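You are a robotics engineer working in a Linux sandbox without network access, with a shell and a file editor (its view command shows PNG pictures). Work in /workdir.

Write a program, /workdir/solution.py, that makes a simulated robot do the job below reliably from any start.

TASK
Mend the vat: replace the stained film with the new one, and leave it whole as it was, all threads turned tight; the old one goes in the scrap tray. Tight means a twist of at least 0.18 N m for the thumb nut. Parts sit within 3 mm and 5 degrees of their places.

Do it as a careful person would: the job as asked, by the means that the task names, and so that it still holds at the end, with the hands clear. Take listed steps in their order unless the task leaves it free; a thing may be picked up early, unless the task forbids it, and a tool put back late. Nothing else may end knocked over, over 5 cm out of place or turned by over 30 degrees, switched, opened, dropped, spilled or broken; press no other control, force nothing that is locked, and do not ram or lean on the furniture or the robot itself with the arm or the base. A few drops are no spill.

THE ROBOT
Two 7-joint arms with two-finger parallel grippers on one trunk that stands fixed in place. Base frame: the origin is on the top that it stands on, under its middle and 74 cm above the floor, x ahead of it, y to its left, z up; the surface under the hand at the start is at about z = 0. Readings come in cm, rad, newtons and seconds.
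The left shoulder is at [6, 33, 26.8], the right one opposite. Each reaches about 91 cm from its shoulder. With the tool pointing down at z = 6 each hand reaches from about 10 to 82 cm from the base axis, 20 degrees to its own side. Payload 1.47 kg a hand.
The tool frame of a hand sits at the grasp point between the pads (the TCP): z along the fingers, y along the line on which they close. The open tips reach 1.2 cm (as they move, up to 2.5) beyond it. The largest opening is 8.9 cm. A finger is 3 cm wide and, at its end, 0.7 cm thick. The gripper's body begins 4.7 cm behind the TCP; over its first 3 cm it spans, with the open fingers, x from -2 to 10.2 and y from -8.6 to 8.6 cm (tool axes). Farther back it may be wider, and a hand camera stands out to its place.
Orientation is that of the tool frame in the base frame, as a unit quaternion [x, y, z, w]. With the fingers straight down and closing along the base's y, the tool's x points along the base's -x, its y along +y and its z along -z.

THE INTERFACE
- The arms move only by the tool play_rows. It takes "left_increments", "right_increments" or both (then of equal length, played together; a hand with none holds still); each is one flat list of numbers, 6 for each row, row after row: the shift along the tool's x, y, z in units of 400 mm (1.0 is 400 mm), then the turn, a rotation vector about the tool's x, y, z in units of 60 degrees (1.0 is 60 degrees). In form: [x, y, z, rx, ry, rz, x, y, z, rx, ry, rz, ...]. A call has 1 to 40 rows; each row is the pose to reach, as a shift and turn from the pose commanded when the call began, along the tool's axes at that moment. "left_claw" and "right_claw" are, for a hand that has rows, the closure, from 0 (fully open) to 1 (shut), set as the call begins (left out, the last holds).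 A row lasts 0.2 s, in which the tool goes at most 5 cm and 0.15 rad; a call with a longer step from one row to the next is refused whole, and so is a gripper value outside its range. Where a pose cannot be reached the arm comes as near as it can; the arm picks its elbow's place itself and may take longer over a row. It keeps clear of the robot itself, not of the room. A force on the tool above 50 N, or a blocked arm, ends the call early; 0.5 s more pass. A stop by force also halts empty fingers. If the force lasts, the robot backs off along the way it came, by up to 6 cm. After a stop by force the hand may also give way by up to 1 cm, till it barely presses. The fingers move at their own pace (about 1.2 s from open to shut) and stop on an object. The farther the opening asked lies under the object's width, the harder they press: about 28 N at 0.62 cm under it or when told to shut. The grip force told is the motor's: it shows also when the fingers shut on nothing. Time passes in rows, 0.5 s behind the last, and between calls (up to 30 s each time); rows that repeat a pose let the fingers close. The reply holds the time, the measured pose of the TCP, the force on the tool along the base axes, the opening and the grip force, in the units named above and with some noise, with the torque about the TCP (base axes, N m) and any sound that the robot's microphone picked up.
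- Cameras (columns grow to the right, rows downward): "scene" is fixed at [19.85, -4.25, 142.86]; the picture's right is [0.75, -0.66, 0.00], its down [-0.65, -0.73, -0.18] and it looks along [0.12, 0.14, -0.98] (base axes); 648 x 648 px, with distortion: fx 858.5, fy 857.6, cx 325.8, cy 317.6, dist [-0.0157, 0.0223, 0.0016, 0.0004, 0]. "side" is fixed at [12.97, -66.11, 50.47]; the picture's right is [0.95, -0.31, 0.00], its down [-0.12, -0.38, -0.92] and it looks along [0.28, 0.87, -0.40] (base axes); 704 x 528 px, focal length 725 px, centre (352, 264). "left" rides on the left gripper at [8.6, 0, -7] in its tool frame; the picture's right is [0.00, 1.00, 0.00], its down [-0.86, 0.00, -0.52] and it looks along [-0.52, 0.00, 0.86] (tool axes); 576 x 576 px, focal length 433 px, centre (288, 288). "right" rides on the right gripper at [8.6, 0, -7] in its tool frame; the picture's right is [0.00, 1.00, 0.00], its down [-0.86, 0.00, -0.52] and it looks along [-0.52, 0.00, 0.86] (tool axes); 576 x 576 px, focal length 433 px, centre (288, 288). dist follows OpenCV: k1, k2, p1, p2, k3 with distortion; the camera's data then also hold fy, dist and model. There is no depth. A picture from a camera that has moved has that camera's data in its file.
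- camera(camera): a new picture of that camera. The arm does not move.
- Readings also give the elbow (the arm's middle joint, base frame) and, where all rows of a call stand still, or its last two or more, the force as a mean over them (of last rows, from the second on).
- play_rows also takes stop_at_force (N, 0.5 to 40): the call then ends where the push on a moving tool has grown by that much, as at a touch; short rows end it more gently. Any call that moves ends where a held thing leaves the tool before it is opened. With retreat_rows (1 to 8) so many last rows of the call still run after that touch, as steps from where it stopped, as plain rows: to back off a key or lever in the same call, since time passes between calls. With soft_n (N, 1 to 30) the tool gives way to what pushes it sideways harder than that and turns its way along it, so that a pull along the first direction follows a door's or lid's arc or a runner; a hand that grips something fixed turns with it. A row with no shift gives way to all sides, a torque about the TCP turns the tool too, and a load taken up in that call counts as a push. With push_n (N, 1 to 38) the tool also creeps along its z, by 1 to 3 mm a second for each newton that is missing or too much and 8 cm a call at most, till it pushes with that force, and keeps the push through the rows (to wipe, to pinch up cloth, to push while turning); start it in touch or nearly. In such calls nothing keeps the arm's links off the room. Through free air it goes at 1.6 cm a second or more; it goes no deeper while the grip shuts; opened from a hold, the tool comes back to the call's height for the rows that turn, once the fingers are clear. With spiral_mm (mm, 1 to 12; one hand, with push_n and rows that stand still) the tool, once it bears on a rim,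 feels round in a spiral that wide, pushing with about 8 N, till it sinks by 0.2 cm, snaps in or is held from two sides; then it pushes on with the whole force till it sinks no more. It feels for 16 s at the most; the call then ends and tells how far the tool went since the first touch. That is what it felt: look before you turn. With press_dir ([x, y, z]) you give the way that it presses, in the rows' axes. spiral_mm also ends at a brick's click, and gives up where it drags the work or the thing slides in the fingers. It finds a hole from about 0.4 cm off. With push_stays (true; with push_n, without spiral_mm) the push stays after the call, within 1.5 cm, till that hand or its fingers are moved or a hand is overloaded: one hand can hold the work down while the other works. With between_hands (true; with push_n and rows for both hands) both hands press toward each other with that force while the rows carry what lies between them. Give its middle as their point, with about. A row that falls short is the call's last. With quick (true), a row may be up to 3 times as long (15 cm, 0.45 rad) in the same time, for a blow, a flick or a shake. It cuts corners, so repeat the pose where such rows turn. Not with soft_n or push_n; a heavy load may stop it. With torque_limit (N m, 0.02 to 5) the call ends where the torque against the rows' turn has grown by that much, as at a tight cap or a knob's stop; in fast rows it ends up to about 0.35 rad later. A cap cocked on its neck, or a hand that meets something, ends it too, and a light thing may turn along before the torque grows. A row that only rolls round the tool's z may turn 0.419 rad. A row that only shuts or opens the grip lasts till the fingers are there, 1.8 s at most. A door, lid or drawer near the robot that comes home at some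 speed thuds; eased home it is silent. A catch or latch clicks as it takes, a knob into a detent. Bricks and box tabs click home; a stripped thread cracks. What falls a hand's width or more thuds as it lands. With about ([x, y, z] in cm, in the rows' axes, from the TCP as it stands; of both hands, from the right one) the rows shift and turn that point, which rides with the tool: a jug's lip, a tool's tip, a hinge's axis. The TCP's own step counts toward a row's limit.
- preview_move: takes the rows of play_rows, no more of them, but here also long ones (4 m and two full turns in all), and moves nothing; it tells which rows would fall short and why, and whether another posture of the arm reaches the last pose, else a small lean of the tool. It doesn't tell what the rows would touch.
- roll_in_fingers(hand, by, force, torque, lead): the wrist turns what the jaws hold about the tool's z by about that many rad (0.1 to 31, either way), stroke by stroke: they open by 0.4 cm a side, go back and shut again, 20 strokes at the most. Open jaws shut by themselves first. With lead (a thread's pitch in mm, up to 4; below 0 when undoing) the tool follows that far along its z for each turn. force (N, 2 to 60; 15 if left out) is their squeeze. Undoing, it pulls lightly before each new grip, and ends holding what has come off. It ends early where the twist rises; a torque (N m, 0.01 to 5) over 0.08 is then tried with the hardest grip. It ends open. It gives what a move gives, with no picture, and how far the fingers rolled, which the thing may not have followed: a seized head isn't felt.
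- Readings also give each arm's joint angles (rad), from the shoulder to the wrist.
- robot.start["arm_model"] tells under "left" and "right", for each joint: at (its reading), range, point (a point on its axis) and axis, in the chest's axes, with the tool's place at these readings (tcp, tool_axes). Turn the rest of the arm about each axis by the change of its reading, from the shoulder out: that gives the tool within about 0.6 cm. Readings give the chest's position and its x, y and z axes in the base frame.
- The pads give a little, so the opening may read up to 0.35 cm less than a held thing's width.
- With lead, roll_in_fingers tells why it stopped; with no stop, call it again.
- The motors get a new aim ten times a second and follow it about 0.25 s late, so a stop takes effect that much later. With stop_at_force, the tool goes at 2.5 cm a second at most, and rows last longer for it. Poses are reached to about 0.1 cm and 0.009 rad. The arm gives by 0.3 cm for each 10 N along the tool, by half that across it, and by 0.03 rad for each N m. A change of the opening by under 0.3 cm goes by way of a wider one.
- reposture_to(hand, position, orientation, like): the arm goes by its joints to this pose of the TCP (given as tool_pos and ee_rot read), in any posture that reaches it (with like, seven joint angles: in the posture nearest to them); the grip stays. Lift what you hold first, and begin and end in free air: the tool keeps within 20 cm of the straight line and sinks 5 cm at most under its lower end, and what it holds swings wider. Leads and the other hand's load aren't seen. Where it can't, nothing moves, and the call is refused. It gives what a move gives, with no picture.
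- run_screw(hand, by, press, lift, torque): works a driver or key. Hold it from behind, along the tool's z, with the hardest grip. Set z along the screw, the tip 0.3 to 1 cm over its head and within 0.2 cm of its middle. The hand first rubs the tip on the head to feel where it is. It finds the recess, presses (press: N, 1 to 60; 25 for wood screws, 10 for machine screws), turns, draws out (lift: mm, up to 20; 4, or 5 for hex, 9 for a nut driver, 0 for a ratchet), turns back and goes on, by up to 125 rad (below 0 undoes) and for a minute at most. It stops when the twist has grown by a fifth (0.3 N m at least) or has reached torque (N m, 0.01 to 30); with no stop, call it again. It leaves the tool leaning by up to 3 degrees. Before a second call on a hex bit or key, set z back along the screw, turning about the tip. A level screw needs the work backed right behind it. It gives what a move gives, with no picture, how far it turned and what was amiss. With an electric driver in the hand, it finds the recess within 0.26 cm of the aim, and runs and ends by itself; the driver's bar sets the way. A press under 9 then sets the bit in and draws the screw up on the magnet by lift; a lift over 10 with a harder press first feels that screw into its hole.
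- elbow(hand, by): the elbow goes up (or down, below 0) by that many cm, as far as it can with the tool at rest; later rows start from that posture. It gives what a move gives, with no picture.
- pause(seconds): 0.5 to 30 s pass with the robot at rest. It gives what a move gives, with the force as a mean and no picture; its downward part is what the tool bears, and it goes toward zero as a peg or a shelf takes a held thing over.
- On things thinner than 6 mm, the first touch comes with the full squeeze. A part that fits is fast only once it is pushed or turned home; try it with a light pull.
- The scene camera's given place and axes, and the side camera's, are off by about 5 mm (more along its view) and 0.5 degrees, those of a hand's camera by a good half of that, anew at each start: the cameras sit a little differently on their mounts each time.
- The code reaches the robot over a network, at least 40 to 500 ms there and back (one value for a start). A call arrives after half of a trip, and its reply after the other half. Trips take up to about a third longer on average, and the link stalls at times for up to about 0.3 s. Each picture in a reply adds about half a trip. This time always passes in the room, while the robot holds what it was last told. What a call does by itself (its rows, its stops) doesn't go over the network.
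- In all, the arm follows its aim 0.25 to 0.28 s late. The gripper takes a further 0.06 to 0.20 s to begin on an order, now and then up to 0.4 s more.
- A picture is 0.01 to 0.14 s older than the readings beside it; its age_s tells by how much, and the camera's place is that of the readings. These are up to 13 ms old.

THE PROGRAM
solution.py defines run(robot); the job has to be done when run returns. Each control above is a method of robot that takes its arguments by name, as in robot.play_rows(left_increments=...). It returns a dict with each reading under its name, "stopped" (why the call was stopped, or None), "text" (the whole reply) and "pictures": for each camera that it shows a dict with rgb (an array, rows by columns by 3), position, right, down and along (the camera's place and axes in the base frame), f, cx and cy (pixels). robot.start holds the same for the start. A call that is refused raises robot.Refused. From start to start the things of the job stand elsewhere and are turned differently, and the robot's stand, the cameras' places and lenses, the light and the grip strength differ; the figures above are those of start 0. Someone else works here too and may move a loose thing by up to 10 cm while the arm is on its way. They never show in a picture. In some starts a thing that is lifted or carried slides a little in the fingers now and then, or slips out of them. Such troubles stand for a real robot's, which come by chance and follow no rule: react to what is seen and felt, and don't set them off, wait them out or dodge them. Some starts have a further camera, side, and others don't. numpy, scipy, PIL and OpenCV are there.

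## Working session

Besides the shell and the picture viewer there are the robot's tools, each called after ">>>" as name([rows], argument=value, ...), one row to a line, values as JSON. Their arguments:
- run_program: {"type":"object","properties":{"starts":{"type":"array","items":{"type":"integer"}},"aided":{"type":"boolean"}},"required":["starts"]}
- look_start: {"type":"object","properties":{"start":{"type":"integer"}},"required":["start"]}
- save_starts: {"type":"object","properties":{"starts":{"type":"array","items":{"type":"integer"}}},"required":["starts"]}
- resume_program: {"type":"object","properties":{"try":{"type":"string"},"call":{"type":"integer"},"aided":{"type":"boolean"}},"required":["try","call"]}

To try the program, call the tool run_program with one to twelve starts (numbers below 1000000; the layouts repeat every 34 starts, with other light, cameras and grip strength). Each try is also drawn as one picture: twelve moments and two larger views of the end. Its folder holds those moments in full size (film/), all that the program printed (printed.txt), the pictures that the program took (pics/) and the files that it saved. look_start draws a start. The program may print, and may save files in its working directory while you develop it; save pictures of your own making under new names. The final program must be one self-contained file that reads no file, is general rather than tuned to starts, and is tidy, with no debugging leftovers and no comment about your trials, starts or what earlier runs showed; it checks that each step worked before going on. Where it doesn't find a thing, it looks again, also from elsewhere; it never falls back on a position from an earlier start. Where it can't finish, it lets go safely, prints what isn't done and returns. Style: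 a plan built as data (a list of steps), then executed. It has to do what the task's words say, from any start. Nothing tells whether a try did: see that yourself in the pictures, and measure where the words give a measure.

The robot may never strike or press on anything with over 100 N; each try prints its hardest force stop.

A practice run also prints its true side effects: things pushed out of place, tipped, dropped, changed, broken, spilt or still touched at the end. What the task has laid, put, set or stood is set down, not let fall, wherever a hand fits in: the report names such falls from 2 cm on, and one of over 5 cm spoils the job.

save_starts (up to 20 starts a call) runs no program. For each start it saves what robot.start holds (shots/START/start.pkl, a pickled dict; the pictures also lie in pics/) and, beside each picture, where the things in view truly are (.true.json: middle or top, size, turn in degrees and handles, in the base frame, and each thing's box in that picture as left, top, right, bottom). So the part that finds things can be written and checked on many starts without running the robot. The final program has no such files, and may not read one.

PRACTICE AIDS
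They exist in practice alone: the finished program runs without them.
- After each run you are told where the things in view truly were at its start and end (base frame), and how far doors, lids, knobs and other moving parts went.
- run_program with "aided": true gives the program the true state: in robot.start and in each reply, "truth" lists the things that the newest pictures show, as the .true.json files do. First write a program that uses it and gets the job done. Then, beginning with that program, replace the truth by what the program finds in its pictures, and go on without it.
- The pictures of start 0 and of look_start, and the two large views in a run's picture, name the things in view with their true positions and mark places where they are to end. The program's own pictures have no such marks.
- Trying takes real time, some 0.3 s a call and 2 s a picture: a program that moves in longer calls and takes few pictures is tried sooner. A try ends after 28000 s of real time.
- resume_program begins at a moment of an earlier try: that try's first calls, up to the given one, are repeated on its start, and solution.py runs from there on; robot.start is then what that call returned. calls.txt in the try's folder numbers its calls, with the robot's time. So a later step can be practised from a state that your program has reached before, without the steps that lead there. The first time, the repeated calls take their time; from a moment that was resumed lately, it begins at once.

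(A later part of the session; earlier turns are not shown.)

```bash
cd /workdir && sed -n 1,400p src/g_job.py
```

```text
# ---------------------------------------------------------------- the job

SURE, LIKELY, PLAUSIBLE = 0.75, 0.5, 0.33
SURVEY = (("right", -34), ("left", 34), ("left", 11), ("right", -11))
WIDER_SURVEY = (("right", -50), ("left", 50))
ROUGH = np.array([3, 3, 0.3, 1e-4, 1e-4, 0.3])
CALIBRATION = ((-2.1, 27, 0.2), (-1.05, 22, 0.55), (0.0, 34, 0.3), (1.05, 27, 0.0), (2.1, 25, 0.3))
HELD_FRAME = np.array([0.5, 0.03, 0.3, 0.02, 0.1, 0.005])
HELD_NUT = np.array([0.12, 0.03, 0.3, 0.003, 0.02, 1e-4])
ON_STUD = np.array([0.005, 0.005, 0.5, 1e-4, 1e-4, 1e-4])
LOOK_HEIGHT = 9.0
THREAD_TURNS, FREE_TWIST, AMPLE_TWIST, STEADY_TWIST = 6.0, 0.15, 0.30, 0.23
SLIPS = sorted(itertools.product(np.linspace(-1.5, 1.5, 11), np.linspace(-0.18, 0.18, 13)),
               key=lambda slip: abs(slip[0]) + 5 * abs(slip[1]))
JIGGLES = (0.12, 0.15, 0.15, 0.2, 0.2, 0.25, 0.15, 0.15)


def lies_at(T, seat):
    """Whether both holes of a frame at this pose are in their places on the seat."""
    holes = [(STUD_X, 0, 0), (-STUD_X, 0, 0)]
    return any(np.linalg.norm(apply(like, holes) - apply(seat, holes), axis=1).max() < 0.35 for like in (T, T @ HALF_TURN))


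def lies_in_tray(T, tray):
    """Whether a film at this pose lies flat on the tray's floor."""
    points = apply(inverse(tray) @ T, SHAPES["stained film"].hull)
    return np.all(np.abs(points) < (*TRAY_HALF, TRAY_FLOOR + LAYER + 0.6))


def shows_tight(twists):
    """Whether the last strokes met well over the 0.18 N m asked for: two by a wide margin, or six by a smaller."""
    return sum(twists[-2:]) >= 2 * AMPLE_TWIST or sum(twists[-6:]) >= 6 * STEADY_TWIST


def note(*words):
    pass


class Job:
    def __init__(self, robot):
        readings = dict(robot.start)
        self.hands = {name: Hand(robot, readings, name) for name in SIDES}
        self.room = Room()
        self.active = self.hands[SIDES[0]]
        self.home = None
        self.booked = {}
        self.doubted = []
        self.dropped = set()
        self.crooked = set()
        self.threaded = {}

    # ---- looking

    def survey_view(self, name, y):
        hand = self.hands[name]
        self.switch_to(hand)
        travel(hand, self.room, viewpoint((26, y, 0), 0, 48, 0.1), opening=0.5)
        return hand.look()

    def survey(self):
        """Finds the vat, the new film and the tray, and maps the bare table."""
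        views = [self.survey_view(*stance) for stance in SURVEY]
        for unit in ("foot", "new film", "tray"):
            if not self.spot(views, unit):
                views += [self.survey_view(*stance) for stance in WIDER_SURVEY]
                if not self.spot(views, unit):
                    raise Trouble(f"the {unit} is nowhere to be seen")
        self.room.read_floor(views)
        self.home = self.room.poses["foot"]

    def spot(self, views, unit):
        """Looks for a thing all over these pictures, taken from afar."""
        room, shape = self.room, self.room.shape(unit)
        fit = search(views, shape, [0], room.solids(without=room.members(unit)), ROUGH, lambda T: not room.twin_at(unit, T))
        note("spot", unit, fit)
        if fit is None or merit(fit, shape) < LIKELY:
            return False
        room.note(unit, raised(fit.pose, -lowest(unit, fit.pose)) if fallen(fit.pose) else at_height(fit.pose, 0))
        return True

    def switch_to(self, hand):
        """Puts the other hand out of the way."""
        if hand is not self.active:
            self.rest(self.active)
        self.active = hand

    def rest(self, hand):
        side = np.sign(hand.base[1])
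        travel(hand, self.room, pointing_down((22, 52 * side, 30), side))

    def engage(self, hand):
        self.switch_to(hand)
        if hand.mount is None:
            self.calibrate(hand)

    def calibrate(self, hand):
        """Finds how the hand's camera sits on its mount by looking at the vat from several sides."""
        room, views, poses = self.room, [], []
        shape, solids = room.shape("foot"), room.solids(without=room.pile)
        hull, heights = hand_hull(NUT_OPENING), room.heights(SIDE_MARGIN)
        for wrist, distance, pitch in CALIBRATION[::1 if hand.last_joint < 0 else -1]:
            middle = apply(room.poses["foot"], (0, 0, 2))
            away = bearing(middle - hand.base)
            stances = [viewpoint(middle, away + wrist * k, distance + more, lean)
                       for k in (1, 0.85, 0.7) for more in (0, 5) for lean in (pitch, 0.55, 0.2, 0.0)]
            costs = [strain(hand, T, hull, heights) + i for i, T in enumerate(stances)]
            if min(costs) == np.inf:
                continue
            travel(hand, room, stances[np.argmin(costs)], opening=NUT_OPENING)
            view = hand.look()
            fit = search([view], shape, [0], solids, ROUGH)
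            note("calibrate", fit)
            if fit is None or merit(fit, shape) < PLAUSIBLE:
                continue
            if poses and np.linalg.norm(fit.pose[:2, 3] - poses[-1][:2, 3]) > 2:
                views, poses = [], []
            room.note("foot", at_height(fit.pose, 0))
            views.append(view)
            poses.append(at_height(room.poses["foot"], fit.pose[2, 3]))
        if len(views) < 3:
            self.doubted.append("foot")
            raise Trouble("the vat did not show from enough sides")
        mount, T = fit_mount(views, shape, poses)
        matches = [judge([view], shape, T, solids).matched for view in views]
        note("mount", hand.name, mount[:3, 3], turn_of(mount), T, matches)
        if min(matches) < 0.6:
            raise Trouble("the views of the vat do not agree")
        hand.mount = mount
        room.note("foot", at_height(levelled(T), 0))

    def hiding(self, hand, unit):
        """All that may hide a thing from the hand's camera."""
        solids = self.room.solids(without=self.room.members(unit))
        return solids + ([(hand.pose @ hand.grip, SHAPES[hand.load].boxes)] if hand.load else [])

    def search_near(self, view, unit, solids):
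        """The best fit of a thing that may have been pushed, dropped or tipped over near its last place."""
        room, known = self.room, self.room.poses[unit]

        def allowed(T):
            if np.linalg.norm((T - known)[:2, 3]) > (25 if unit in self.dropped else 15):
                return False
            if unit not in NUTS:
                return unit in self.dropped or abs(wrap(yaw_of(T) - yaw_of(known), np.pi)) < 0.9
            return not room.twin_at(unit, T) and abs(lowest(unit, T) - room.floor_under(T)) < 0.07

        if unit in NUTS:
            heights = {0, *(round(room.floor_under(floor), 1) for floor, _ in room.floors())}
            return search([view], room.shape(unit), heights, solids, LYING, allowed)
        spread, heights = (LOOSE, [0, 2, 4]) if unit in self.dropped else (LYING, [known[2, 3]])
        return search([view], room.shape(unit), heights, solids, spread, allowed)

    def sight(self, hand, view, unit):
        """Brings the pose of a thing up to date from a picture and tells whether it showed."""
        shape, solids = self.room.shape(unit), self.hiding(hand, unit)
        spread = LOOSE if unit in self.dropped and unit not in NUTS else LYING
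        fit = fit_shape([view], shape, self.room.poses[unit], solids, spread)
        shown = merit(fit, shape) > PLAUSIBLE and fit.matched > 0.55
        note("sight", unit, fit)
        if merit(fit, shape) < SURE or unit in NUTS:
            other = self.search_near(view, unit, solids)
            note("  search", other)
            if other and merit(other, shape) > LIKELY and rank(other, shape) > shown * rank(fit, shape) + 0.05:
                fit, shown = other, True
        if shown:
            self.room.note(unit, fit.pose)
        return shown

    def confirm(self, hand, unit, view=None):
        """Makes sure that a thing is where it was last seen, give or take a little."""
        before = self.room.poses[unit]
        if not self.sight(hand, view or hand.look(), unit):
            self.doubted.append(unit)
            raise Trouble(f"the {unit} is not where it was")
        step = step_between(before, self.room.poses[unit])
        if np.linalg.norm(step[:3]) > 2 or (np.linalg.norm(step[3:]) > 0.25 if unit in NUTS else abs(step[5]) > 0.1):
            self.doubted.append(unit)
            raise Trouble(f"the {unit} has moved")

    def find(self, unit):
        """Looks for a thing from above, first near its last place and then all over the table."""
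        room, hands, loaded = self.room, self.usable_hands(), self.active.load is not None
        place, heights = at_height(room.poses[unit], 0)[:3, 3], room.heights(SIDE_MARGIN)
        for distance, wrists in ((36, (0, 0.6, -0.6)), (40, (1.5, 2.0)), (40, (-1.5, -2.0))):
            stances = [(hand, viewpoint(place, bearing(place - hand.base) + wrist, distance - 8 * loaded, pitch))
                       for hand in hands for wrist in wrists for pitch in ((0.0,) if loaded else (0.45, 0.25, 0.05))]
            costs = [strain(hand, T, hand.hull(WIDEST), heights) + self.effort(hand) for hand, T in stances]
            if min(costs) < np.inf:
                hand, tool = stances[np.argmin(costs)]
                self.switch_to(hand)
                travel(hand, room, tool, opening=WIDEST)
                if self.sight(hand, hand.look(), unit):
                    return
        for stance in () if loaded else SURVEY + WIDER_SURVEY:
            if self.spot([self.survey_view(*stance)], unit):
                return
        raise Trouble(f"the {unit} is nowhere to be seen")

    def check_load(self, hand):
        """Looks at how the thing lies in the fingers, and returns the picture."""
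        name, shape = hand.load, SHAPES[hand.load]
        if hand.empty():
            raise Trouble(f"the {name} has left the fingers")
        view, tool = hand.look(), hand.pose
        spread, way = (HELD_NUT, tool[2, :3]) if name in NUTS else (HELD_FRAME, heading(0))
        pads = pose((0, 0, tip_reach(hand.opening) - 0.3))
        guesses = (tool @ pads @ pose(slide * way, (0, pitch, 0)) @ inverse(pads) @ hand.grip for slide, pitch in SLIPS)
        fit = best_fit([view], shape, guesses, (), spread, tool[:3, :3])
        note("held", name, fit, step_between(hand.grip, inverse(tool) @ fit.pose))
        if merit(fit, shape) < PLAUSIBLE:
            raise Trouble(f"the {name} does not lie in the fingers as it should")
        hand.grip = inverse(tool) @ fit.pose
        return view

    # ---- choosing

    def usable_hands(self):
        """The hands that may go to work: only the one that holds something, if there is such a one."""
        return [self.active] if self.active.load else list(self.hands.values())

    def effort(self, hand):
        """The cost of bringing this hand to work."""
        return 15 * (hand is not self.active) + 25 * (hand.mount is None)

    def best_target(self, hand, name, grip, targets, heights):
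        """The least strain at which the hand can put the thing down with this grip, and the target for it."""
        hull = hand_hull(open_width(name))
        tools = [target @ inverse(grip) for target in targets]
        costs = [strain(hand, tool, hull, heights) + abs(hand.wrist(tool)) for tool in tools]
        return min(zip(costs, targets), key=lambda pair: pair[0], default=(np.inf, None))

    def grasp_chooser(self, name, T=None):
        """A function that gives the cost, the hand and the grasp that suit both the thing's pose and a target."""
        room, hull = self.room, hand_hull(open_width(name))
        heights = room.heights(0.4, without=room.members(room.unit(name)))
        at_targets = room.heights(0.4, without=[*room.pile, name])
        options = []
        if self.active.load == name:
            options.append((0, self.active, inverse(self.active.grip)))
        else:
            T = room.pose(name) if T is None else T
            for hand, grasp in itertools.product(self.hands.values(), righting_grasps(T) if fallen(T) else grasps(name)):
                cost = strain(hand, T @ grasp, hull, heights) + abs(hand.wrist(T @ grasp)) + self.effort(hand)
                cost += 8 * abs(pitch_of(T @ grasp)) if name in NUTS else 3 * abs(abs(grasp[0, 3]) - 1.8)
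                options.append((cost, hand, grasp))
        options.sort(key=lambda option: option[0])

        def choose(targets):
            best = (np.inf, None, None)
            for cost, hand, grasp in options:
                if cost < best[0]:
                    cost += self.best_target(hand, name, inverse(grasp), targets, at_targets)[0]
                    best = min(best, (cost, hand, grasp), key=lambda option: option[0])
            return best

        return choose

    def book(self, names, booked):
        """Places on the table for all these things, or None if there is no room for them."""
        if not names:
            return booked
        name, room = names[0], self.room
        near = (self.active.pose if self.active.load == name else room.pose(name))[:3, 3]
        spots = list(itertools.islice(free_spots(room, name, near, booked), 30))
        choose = self.grasp_chooser(name)
        costs = [choose(like_poses(name, spot)[::4 if name in NUTS else 1])[0] + 0.5 * i for i, spot in enumerate(spots)]
        for i in np.argsort(costs)[:1 if name in NUTS else 3]:
            rest = self.book(names[1:], {**booked, name: spots[i]}) if costs[i] < np.inf else None
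            if rest:
                return rest
        return None

    def parking_place(self, name):
        """The place booked for the thing; all places are booked anew if it is no longer free."""
        spot = self.booked.get(name)
        if spot is not None:
            spare = self.room.spare_room({}, without=[name])
            if on_floor(spare, apply(spot, SHAPES[name].hull)).min() > 1.5:
                return spot
        waiting = [other for other in ("wall", "seal", *NUTS) if other in self.room.pile and other != name]
        order = sorted([name, *waiting], key=lambda other: other in NUTS)
        self.booked = self.book(order, {}) or self.book([name], {}) or {}
        note("booked", self.booked)
        if name not in self.booked:
            raise Trouble(f"there is no room on the table for the {name}")
        return self.booked[name]

    # ---- handling

    def descend(self, hand, goal):
        if hand.feel(goal, 4.0, stride=0.5):
            hand.failures.append(goal)
            self.doubted += [unit for unit, T in self.room.poses.items() if np.linalg.norm((T - goal)[:2, 3]) < 30]
            raise Trouble(f"the {hand.name} hand met something on its way down")

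    def reach_for(self, hand, name, grasp):
        """Puts the open fingers round the thing, after a look at it from above."""
        self.engage(hand)
        room = self.room
        travel(hand, room, backed(room.pose(name) @ grasp, LOOK_HEIGHT), opening=open_width(name))
        self.confirm(hand, room.unit(name))
        tool = room.pose(name) @ grasp
        if hand.in_reach(straight(hand.pose, tool)) < 1:
            hand.failures.append(tool)
            raise Trouble(f"the {name} is out of the {hand.name} hand's reach")
        hand.move(backed(tool, LOOK_HEIGHT - 3))
        self.descend(hand, raised(tool, 0.25))
        hand.settle(tool, 0.07)

    def take_hold(self, name, targets):
        """Grips the thing so that it can be taken to one of the targets, and returns the hand."""
        cost, hand, grasp = self.grasp_chooser(name)(targets)
        if cost == np.inf:
            raise Trouble(f"no hand can take the {name} to its place")
        self.reach_for(hand, name, grasp)
        hand.set_opening(max(0.0, held_width(name) - 1.0))
        if abs(hand.opening - held_width(name)) > 0.4:
            self.doubted.append(self.room.unit(name))
            raise Trouble(f"the fingers did not close on the {name}")
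        hand.grip = inverse(grasp) if name in NUTS else inverse(hand.pose) @ self.room.pose(name)
        return hand

    def lift(self, hand, name):
        """Lifts the gripped thing; if it is on the studs, it goes straight along them."""
        room, start, resting = self.room, hand.pose, hand.pose @ hand.grip
        hand.load = name
        on_studs = np.linalg.norm((resting - room.seat(name))[:2, 3]) < 0.8
        if on_studs and tilt_of(resting) > 0.03:
            hand.move(levelled(resting) @ inverse(hand.grip), stride=0.2)
        points = apply(resting, SHAPES[name].hull)
        top = STUD_TOP if on_studs else on_floor(room.heights(0.3, without=[name]), points).max()
        rise = top + TOP_MARGIN + 0.4 - points[:, 2].min()
        if hand.feel(raised(hand.pose, rise), 9.0, stride=0.5) and not hand.empty():
            hand.move(start, stride=0.5)
            hand.load = None
            raise Trouble(f"the {name} does not come free")
        room.take(name)
        self.dropped.discard(name)
        view = self.check_load(hand)
        if on_studs:
            self.confirm(hand, "foot", view)

    def fetch(self, name, targets):
        """Picks the thing up, unless it is held already; returns the hand and the target that suits its grip."""
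        hand = self.active
        if hand.load is None:
            if name in NUTS and name in self.room.pile:
                hand = self.unscrew(name)
            else:
                hand = self.take_hold(name, targets)
                self.lift(hand, name)
        heights = self.room.heights(0.4, without=self.room.pile)
        cost, target = self.best_target(hand, name, hand.grip, targets, heights)
        if cost == np.inf:
            raise Trouble(f"the {hand.name} hand cannot take the {name} to its place")
        return hand, target

    def bring_within_reach(self, name, targets):
        """Lays a loose thing nearer to its targets if no one grip will take it there."""
        if name in self.room.poses and self.grasp_chooser(name)(targets)[0] == np.inf:
            spots = itertools.islice(free_spots(self.room, name, targets[0][:3, 3], {}), 12)
            self.transfer(name, [like for spot in spots for like in like_poses(name, spot)])

    def carry(self, hand, target, height):
        """Brings the load over the target, to this height, and returns a picture from there."""
        travel(hand, self.room, at_height(target, height) @ inverse(hand.grip))
        return self.check_load(hand)

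    def let_go(self, hand, name):
        hand.set_opening(open_width(name))
        hand.load = None
        hand.move(backed(hand.pose, LOOK_HEIGHT))

    def set_down(self, hand, target):
        """Lowers the load, which hangs over the target, until it touches, and lets go."""
        name, tool = hand.load, target @ inverse(hand.grip)
        self.descend(hand, raised(tool, 0.7))
        if not hand.feel(raised(tool, -0.8), 2.0, stride=0.12) or hand.empty():
            raise Trouble(f"the {name} met nothing to stand on")
        self.room.poses[name] = target
        self.let_go(hand, name)
        self.confirm(hand, name)

    def transfer(self, name, targets):
        """Takes the thing to the one of these poses on the table that suits the hand best."""
        hand, target = self.fetch(name, targets)
        self.carry(hand, target, CARRY_HEIGHT + target[2, 3])
        self.set_down(hand, target)

    def open_spots(self, name, near):
        """Places on the table for a fallen nut, well within reach of the hand that turns it."""
        booked = {other: spot for other, spot in self.booked.items() if other in self.room.pile}
        turner, _ = self.best_sweep(name)
        spots = (spot for spot in free_spots(self.room, name, near, booked)
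                 if turner.distance(spot) < 60 and min(hand.distance(spot) for hand in self.hands.values()) > 25)
        return list(itertools.islice(spots, 16))[::2]

    def stand_up(self, name):
        """Gets a fallen nut upright on the bare table, by way of lying in the open if one grip will not do."""
        room = self.room
```

```bash
cd /workdir && sed -n 400,781p src/g_job.py
```

```text
        room = self.room
        steep = [grasp for grasp in righting_grasps(ON_SIDE) if rights_at_once(grasp)]
        for _ in range(4):
            hand = self.active
            if hand.load == name:
                T, askew = hand.pose @ hand.grip, abs(hand.grip[2, 0]) > 0.3 or hand.grip[2, 2] > 0
            else:
                T, askew = room.pose(name), fallen(room.pose(name))
            if not askew:
                return
            places = [like for spot in self.open_spots(name, T[:3, 3]) for like in like_poses(name, spot)]
            hull, heights = hand_hull(NUT_OPENING), room.heights(0.4, without=[name])
            handy = [place for place in places if any(strain(hand, place @ ON_SIDE @ grasp, hull, heights) < 10
                                                      for hand in self.hands.values() for grasp in steep)]
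            ways = [places] + [[place @ rest for place in handy] for rest in (ON_SIDE, TIPPING, ON_HEAD)]
            if hand.load is None and on_head(T):
                room.poses[name] = min(like_poses(name, T), key=lambda like: self.grasp_chooser(name, like)(ways[2])[0])
            choose = self.grasp_chooser(name)
            costs = [choose(targets)[0] + detour for targets, detour in zip(ways, (0, 40, 80, 200))]
            note("stand up", T, costs, len(places), len(handy))
            if min(costs) == np.inf:
                raise Trouble(f"no hand can stand the {name} up")
            self.transfer(name, ways[np.argmin(costs)])
        raise Trouble(f"the {name} does not stay upright")

    def uncover(self, name):
        """Puts aside any nut that lies on a loose frame or leans over it."""
        room = self.room
        for nut in NUTS:
            if name in room.poses and nut in room.poses:
                covered = footprint(room.poses[name], SHAPES[name].bounds(0), 0.3)
                if on_floor(covered, apply(room.poses[nut], SHAPES[nut].hull)).any():
                    self.dropped.add(nut)
                    self.put_aside(nut)

    def move_vat(self, goal):
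        """Takes the whole vat by its wall and moves it just above the table."""
        room = self.room
        hand = self.take_hold("wall", [goal @ pose(SEATS["wall"])])
        grip = inverse(hand.pose) @ room.poses["foot"]
        tool = goal @ inverse(grip)
        if hand.in_reach(straight(hand.pose, tool)) < 1:
            hand.failures.append(hand.pose)
            raise Trouble(f"the {hand.name} hand cannot move the vat that far")
        stopped = hand.play(straight(hand.pose, raised(hand.pose, 1.0), 0.25))
        stopped = stopped or hand.feel(raised(tool, 1.0), 15.0, stride=0.5)
        if not stopped:
            hand.settle(raised(tool, 0.7), 0.1)
        hand.move(at_height(hand.pose, tool[2, 3]), stride=0.2)
        room.note("foot", at_height(levelled(hand.pose @ grip), 0))
        self.let_go(hand, "wall")
        self.confirm(hand, "foot")
        if stopped:
            self.doubted += list(room.poses)
            raise Trouble("the vat did not get to its place")

    def aim_at_seat(self, hand, view, target):
        """The seat nearest to the target, from the foot's own edges in the picture."""
        room = self.room
        offset = inverse(room.poses["foot"]) @ target
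        self.confirm(hand, "foot", view)
        solids = self.hiding(hand, "foot") + [(room.seat(part), SHAPES[part].boxes) for part in room.pile[1:]]
        fit = fit_shape([view], SHAPES["foot"], room.poses["foot"], solids, reaches=(3, 2, 2, 2))
        note("foot alone", fit, step_between(room.poses["foot"], fit.pose))
        if fit.matched > 0.5 and fit.seen > 60:
            room.note("foot", fit.pose)
        return room.poses["foot"] @ offset

    def slip_over_studs(self, hand, target):
        """Works the load down the studs, past their ends and shoulders, until it bears at the target."""
        name = hand.load
        target = self.aim_at_seat(hand, self.carry(hand, target, STUD_TOP + 1.6), target)
        tool = target @ inverse(hand.grip)
        hand.settle(raised(tool, STUD_TOP + 0.35 - target[2, 3]), 0.05, lever=0 if name in NUTS else 10)
        for radius in JIGGLES:
            hand.feel(raised(tool, -0.5), 2.5, stride=0.12)
            before = hand.pose[2, 3]
            hand.jiggle(tool, radius)
            note("insert", before - tool[2, 3], step_between(tool, hand.pose))
            if hand.empty():
                raise Trouble(f"the {name} has left the fingers")
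            if hand.pose[2, 3] < tool[2, 3] + 0.4 and hand.pose[2, 3] > before - 0.2:
                return
        raise Trouble(f"the {name} sticks on the studs")

    def check_seated(self, hand, name):
        """Makes sure that the topmost frame lies flat on the pile and does not hang on a stud."""
        room, view = self.room, hand.look()
        self.confirm(hand, "foot", view)
        seat, lifts = room.seat(name), (0, 0.3, 0.6, 1.0, 1.5, 2.0, 2.4)
        guesses = [seat @ pose((0, 0, lift * (1 - abs(end) / 2)), (0, end * lift / (2 * STUD_X), 0))
                   for lift in lifts for end in (0, 1, -1)]
        fit = best_fit([view], SHAPES[name], guesses, room.solids(without=room.pile), LOOSE)
        note("seated", fit, step_between(seat, fit.pose))
        if not lies_at(fit.pose, seat):
            room.take(name)
            room.poses[name] = fit.pose
            self.dropped.add(name)
            raise Trouble(f"the {name} does not lie flat on the pile")

    # ---- nuts

    def best_sweep(self, name):
        """The hand that can turn the nut with the fewest strokes, and the ends of its wrist's sweep."""
        room = self.room
        position = apply(room.seat(name), grasps(name)[0][:3, 3])
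        heights, options = room.heights(0.8, without=room.pile), []
        for hand in self.usable_hands():
            low, high = free_sweep(hand, position, heights)
            tool = pointing_down(position, bearing(position - hand.base) + (low + high) / 2)
            cost = strain(hand, tool, hand_hull(NUT_OPENING), heights) + self.effort(hand)
            options.append((cost + 100 / (high - low + 1e-3) if high - low > 0.6 else np.inf, hand, (low, high)))
        cost, hand, sweep = min(options, key=lambda option: option[0])
        note("sweep", name, cost, hand.name, sweep)
        if cost == np.inf:
            raise Trouble(f"no hand can turn the {name}")
        return hand, sweep

    def nut_poses(self, hand, name, sweep):
        """The nut in its seat, turned to several angles that a hand with this sweep can grasp it at."""
        seat = self.room.seat(name)[:3, 3]
        wrists = np.linspace(max(sweep[0] + 0.1, -2.0), min(sweep[1] - 0.1, 2.0), 7)
        return [flat(*seat, bearing(seat - hand.base) + wrist) for wrist in wrists]

    def reach_for_nut(self, name):
        """Puts the fingers round a nut on its stud; returns the hand and its sweep."""
        room, grasp = self.room, grasps(name)[0]
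        hand, sweep = self.best_sweep(name)
        self.engage(hand)
        heights = room.heights(0.4, without=room.pile)
        _, nut = self.best_target(hand, name, inverse(grasp), self.nut_poses(hand, name, sweep), heights)
        self.reach_for(hand, name, inverse(room.seat(name)) @ nut @ grasp)
        return hand, sweep

    def turn_left(self, hand, sweep, way):
        """How far the hand can still turn clockwise (way 1) or back (way -1)."""
        wrist = hand.wrist(hand.pose, hand.last_joint)
        return max(0.0, min(way * (wrist - sweep[way < 0]), 2.9 + way * hand.last_joint))

    def free_turn(self, hand, angle):
        """As much of this turn about the tool's axis as the arm can make."""
        share = hand.in_reach([hand.pose @ flat(0, 0, 0, a) for a in np.linspace(0, angle, 16)[1:]])
        return angle if share == 1 else angle * max(share - 0.05, 0)

    def stroke(self, hand, sweep, way, most=np.inf, **options):
        """Turns the nut as far as the wrist allows, after winding back with open fingers if that gains much.
        Returns the angle and whether the stroke was stopped."""
        back = self.turn_left(hand, sweep, -way)
        if self.turn_left(hand, sweep, way) < min(back, most):
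            if hand.roll(self.free_turn(hand, -way * back), NUT_OPENING):
                raise Trouble("the hand was stopped while it turned back")
        angle, before = min(most, self.turn_left(hand, sweep, way)), hand.wrist(hand.pose, hand.last_joint)
        stopped = hand.roll(self.free_turn(hand, way * max(angle, 0.05)), 2 * KNOB_RADIUS - 0.9, THREAD_PITCH, **options)
        if abs(hand.opening - 2 * KNOB_RADIUS) > 0.4:
            raise Trouble("the fingers are not on the nut")
        return way * (before - hand.wrist(hand.pose, hand.last_joint)), stopped

    def unscrew(self, name):
        """Turns the nut off its stud and lifts it; returns the hand that holds it."""
        hand, sweep = self.reach_for_nut(name)
        turned, needed = 0.0, 2 * np.pi * (THREAD_TURNS + 0.4)
        for _ in range(100):
            angle, stopped = self.stroke(hand, sweep, -1, most=needed - turned + 0.3)
            turned += angle
            if stopped or turned > 2 * np.pi * (THREAD_TURNS + 4):
                break
            if turned >= needed:
                start = hand.pose
                if not hand.feel(raised(start, 0.5), 3.0, stride=0.1):
                    hand.grip = inverse(grasps(name)[0])
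                    self.lift(hand, name)
                    return hand
                hand.move(start)
                needed += 2 * np.pi * 0.7
        raise Trouble(f"the {name} does not come off its stud")

    def run_down(self, hand, name, sweep):
        """Turns the nut along the free part of its thread."""
        stops = 0
        while (left := 2 * np.pi * THREAD_TURNS - self.threaded[name]) > 0.1 and stops < 3:
            angle, stopped = self.stroke(hand, sweep, 1, most=left, torque_limit=FREE_TWIST)
            self.threaded[name] += max(angle, 0.05)
            stops += stopped is not None

    def check_home(self, hand, name):
        """Makes sure that the nut has gone all the way down to the wall's ear."""
        room, view = self.room, hand.look()
        self.confirm(hand, "foot", view)
        seat = room.seat(name)
        guesses = [raised(seat, lift) for lift in (0, 0.3, 0.6)]
        fit = best_fit([view], SHAPES[name], guesses, room.solids(without=[name]), ON_STUD)
        note("home", fit, step_between(seat, fit.pose))
        if fit.pose[2, 3] > seat[2, 3] + 0.35:
            self.crooked.add(name)
            raise Trouble(f"the {name} has jammed on its thread")

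    # ---- the steps of the plan

    def make_room(self):
        """Moves the vat out if it stands too near the robot for its nuts to be turned."""
        room, hands = self.room, self.hands.values()
        if crowding(hands, room.poses["foot"]) <= 0:
            return
        choose = self.grasp_chooser("wall")
        for goal in roomy_places(hands, room)[:40]:
            if choose([goal @ pose(SEATS["wall"])])[0] < np.inf:
                note("move to", goal)
                return self.move_vat(goal)

    def put_back(self):
        """Moves the vat to where it stood."""
        for _ in range(2):
            step = step_between(self.room.poses["foot"], self.home)
            if np.linalg.norm(step[:2]) > 0.3 or abs(step[5]) > 0.03:
                self.move_vat(self.home)

    def put_aside(self, name):
        """Sets the part down on a bare place of the table."""
        if name in NUTS:
            self.stand_up(name)
        if name not in self.room.poses or name in self.dropped:
            self.transfer(name, like_poses(name, self.parking_place(name)))

    def scrap(self, name):
        """Lays the part in the tray."""
        room = self.room
        if name in room.poses and lies_in_tray(room.poses[name], room.poses["tray"]):
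            return
        targets = [T for y in (1, -1) for T in like_poses(name, room.poses["tray"] @ pose((0, y, TRAY_FLOOR)))]
        self.bring_within_reach(name, targets)
        hand, target = self.fetch(name, targets)
        offset = inverse(room.poses["tray"]) @ target
        self.confirm(hand, "tray", self.carry(hand, target, CARRY_HEIGHT + 0.5))
        self.set_down(hand, room.poses["tray"] @ offset)
        if not lies_in_tray(room.poses[name], room.poses["tray"]):
            raise Trouble(f"the {name} does not lie in the tray")

    def stack(self, name):
        """Puts the frame over the studs, onto the pile."""
        room = self.room
        if name not in room.pile:
            self.uncover(name)
            targets = like_poses(name, room.seat(name))[:2 if "film" in name else 1]
            self.bring_within_reach(name, targets)
            hand, target = self.fetch(name, targets)
            self.slip_over_studs(hand, target)
            room.add_to_pile(name)
            self.let_go(hand, name)
            self.check_seated(hand, name)

    def screw_on(self, name):
        """Puts the nut on its stud, unless it is there, and runs it down to the wall's ear."""
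        room = self.room
        if name in room.pile and name not in self.crooked:
            hand, sweep = self.reach_for_nut(name)
        else:
            self.stand_up(name)
            self.bring_within_reach(name, like_poses(name, room.seat(name)))
            hand, sweep = self.best_sweep(name)
            self.engage(hand)
            holder, target = self.fetch(name, self.nut_poses(hand, name, sweep))
            if holder is not hand:
                raise Trouble(f"the {name} is in the hand that turns it less well")
            self.crooked.discard(name)
            self.slip_over_studs(hand, at_height(target, THREAD_TOP))
            room.add_to_pile(name)
            hand.load, self.threaded[name] = None, 0.0
        self.run_down(hand, name, sweep)
        self.let_go(hand, name)
        self.check_home(hand, name)

    def tighten(self, name):
        """Turns the nut in short strokes until it is tight."""
        hand, sweep = self.reach_for_nut(name)
        twists = [0.0]
        while len(twists) < 50 and not shows_tight(twists):
            self.stroke(hand, sweep, 1, most=0.1 if twists[-1] > FREE_TWIST else 0.2)
            twists.append(hand.twist)
        note("twists", twists)
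        self.let_go(hand, name)
        self.confirm(hand, "foot")
        if not shows_tight(twists):
            raise Trouble(f"the {name} does not get tight")

    def stand_clear(self):
        self.rest(self.active)

    # ---- when a step fails

    def give_up(self):
        """Sets down whatever is held and takes the hand away, as far as that can be done."""
        for action in (self.recover, self.unload, self.lower_load, self.recover, self.stand_clear):
            try:
                action()
            except Trouble as trouble:
                print(f"letting go: {trouble}")

    def unload(self):
        """Sets the load on the table, from where it can be taken with a new grip."""
        if self.active.load:
            self.put_aside(self.active.load)

    def lower_load(self):
        """Lowers the load where it is until it bears, and lets go."""
        hand = self.active
        if hand.load:
            hand.feel(at_height(hand.pose, 2), 3.0, stride=0.3)
            self.let_go(hand, hand.load)

    def recover(self):
        """Gets the hand into free air after a step has failed, and finds what is in doubt."""
        hand, room = self.active, self.room
        if hand.load and hand.empty():
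            room.take(hand.load)
            room.poses[hand.load] = at_height(levelled(hand.pose @ hand.grip), 0)
            self.doubted[:0] = [hand.load, "foot", *NUTS]
            self.dropped.add(hand.load)
            hand.load = None
        if hand.load is None:
            hand.set_opening(min(max(hand.opening + 1.3, 2.3), WIDEST))
        hand.feel(at_height(hand.pose, max(hand.pose[2, 3], 12)), 15.0, stride=0.5)
        while self.doubted:
            unit = self.doubted[0]
            if unit in room.poses:
                self.find(unit)
            self.doubted = [other for other in self.doubted if other != unit]
        for name in self.dropped - set(NUTS):
            if lies_at(room.poses[name], room.seat(name)):
                room.add_to_pile(name)
                self.dropped.remove(name)


PLAN = [
    ("look over the table", Job.survey, ()),
    ("make room round the vat", Job.make_room, ()),
    ("take off the first nut", Job.put_aside, ("first nut",)),
    ("take off the second nut", Job.put_aside, ("second nut",)),
    ("take off the wall", Job.put_aside, ("wall",)),
    ("take off the seal", Job.put_aside, ("seal",)),
    ("look at the scrap tray", Job.find, ("tray",)),
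    ("lay the stained film in the scrap tray", Job.scrap, ("stained film",)),
    ("put on the new film", Job.stack, ("new film",)),
    ("put on the seal", Job.stack, ("seal",)),
    ("put on the wall", Job.stack, ("wall",)),
    ("screw on the first nut", Job.screw_on, ("first nut",)),
    ("screw on the second nut", Job.screw_on, ("second nut",)),
    ("tighten the second nut", Job.tighten, ("second nut",)),
    ("tighten the first nut", Job.tighten, ("first nut",)),
    ("put the vat back in its place", Job.put_back, ()),
    ("look at the stained film again", Job.find, ("stained film",)),
    ("see that the stained film is in the tray", Job.scrap, ("stained film",)),
    ("look over the mended vat", Job.find, ("foot",)),
    ("take the hands away", Job.stand_clear, ()),
]
ATTEMPTS, NEW_GRIP_AT = 8, (2, 5)


def carry_out(job, title, step, arguments):
    """Tries a step of the plan several times, and tells whether it worked."""
    for attempt in range(ATTEMPTS):
        try:
            if attempt:
                job.recover()
            if attempt in NEW_GRIP_AT:
                job.unload()
            step(job, *arguments)
            return True
        except Trouble as trouble:
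            print(f"{title}: {trouble}")
            note("TROUBLE", trouble)
    return False


def run(robot):
    job = Job(robot)
    for index, (title, step, arguments) in enumerate(PLAN):
        note("STEP", title)
        if not carry_out(job, title, step, arguments):
            job.give_up()
            print("Not done: " + "; ".join(title for title, _, _ in PLAN[index:]))
            return
    print("The vat is mended.")
```

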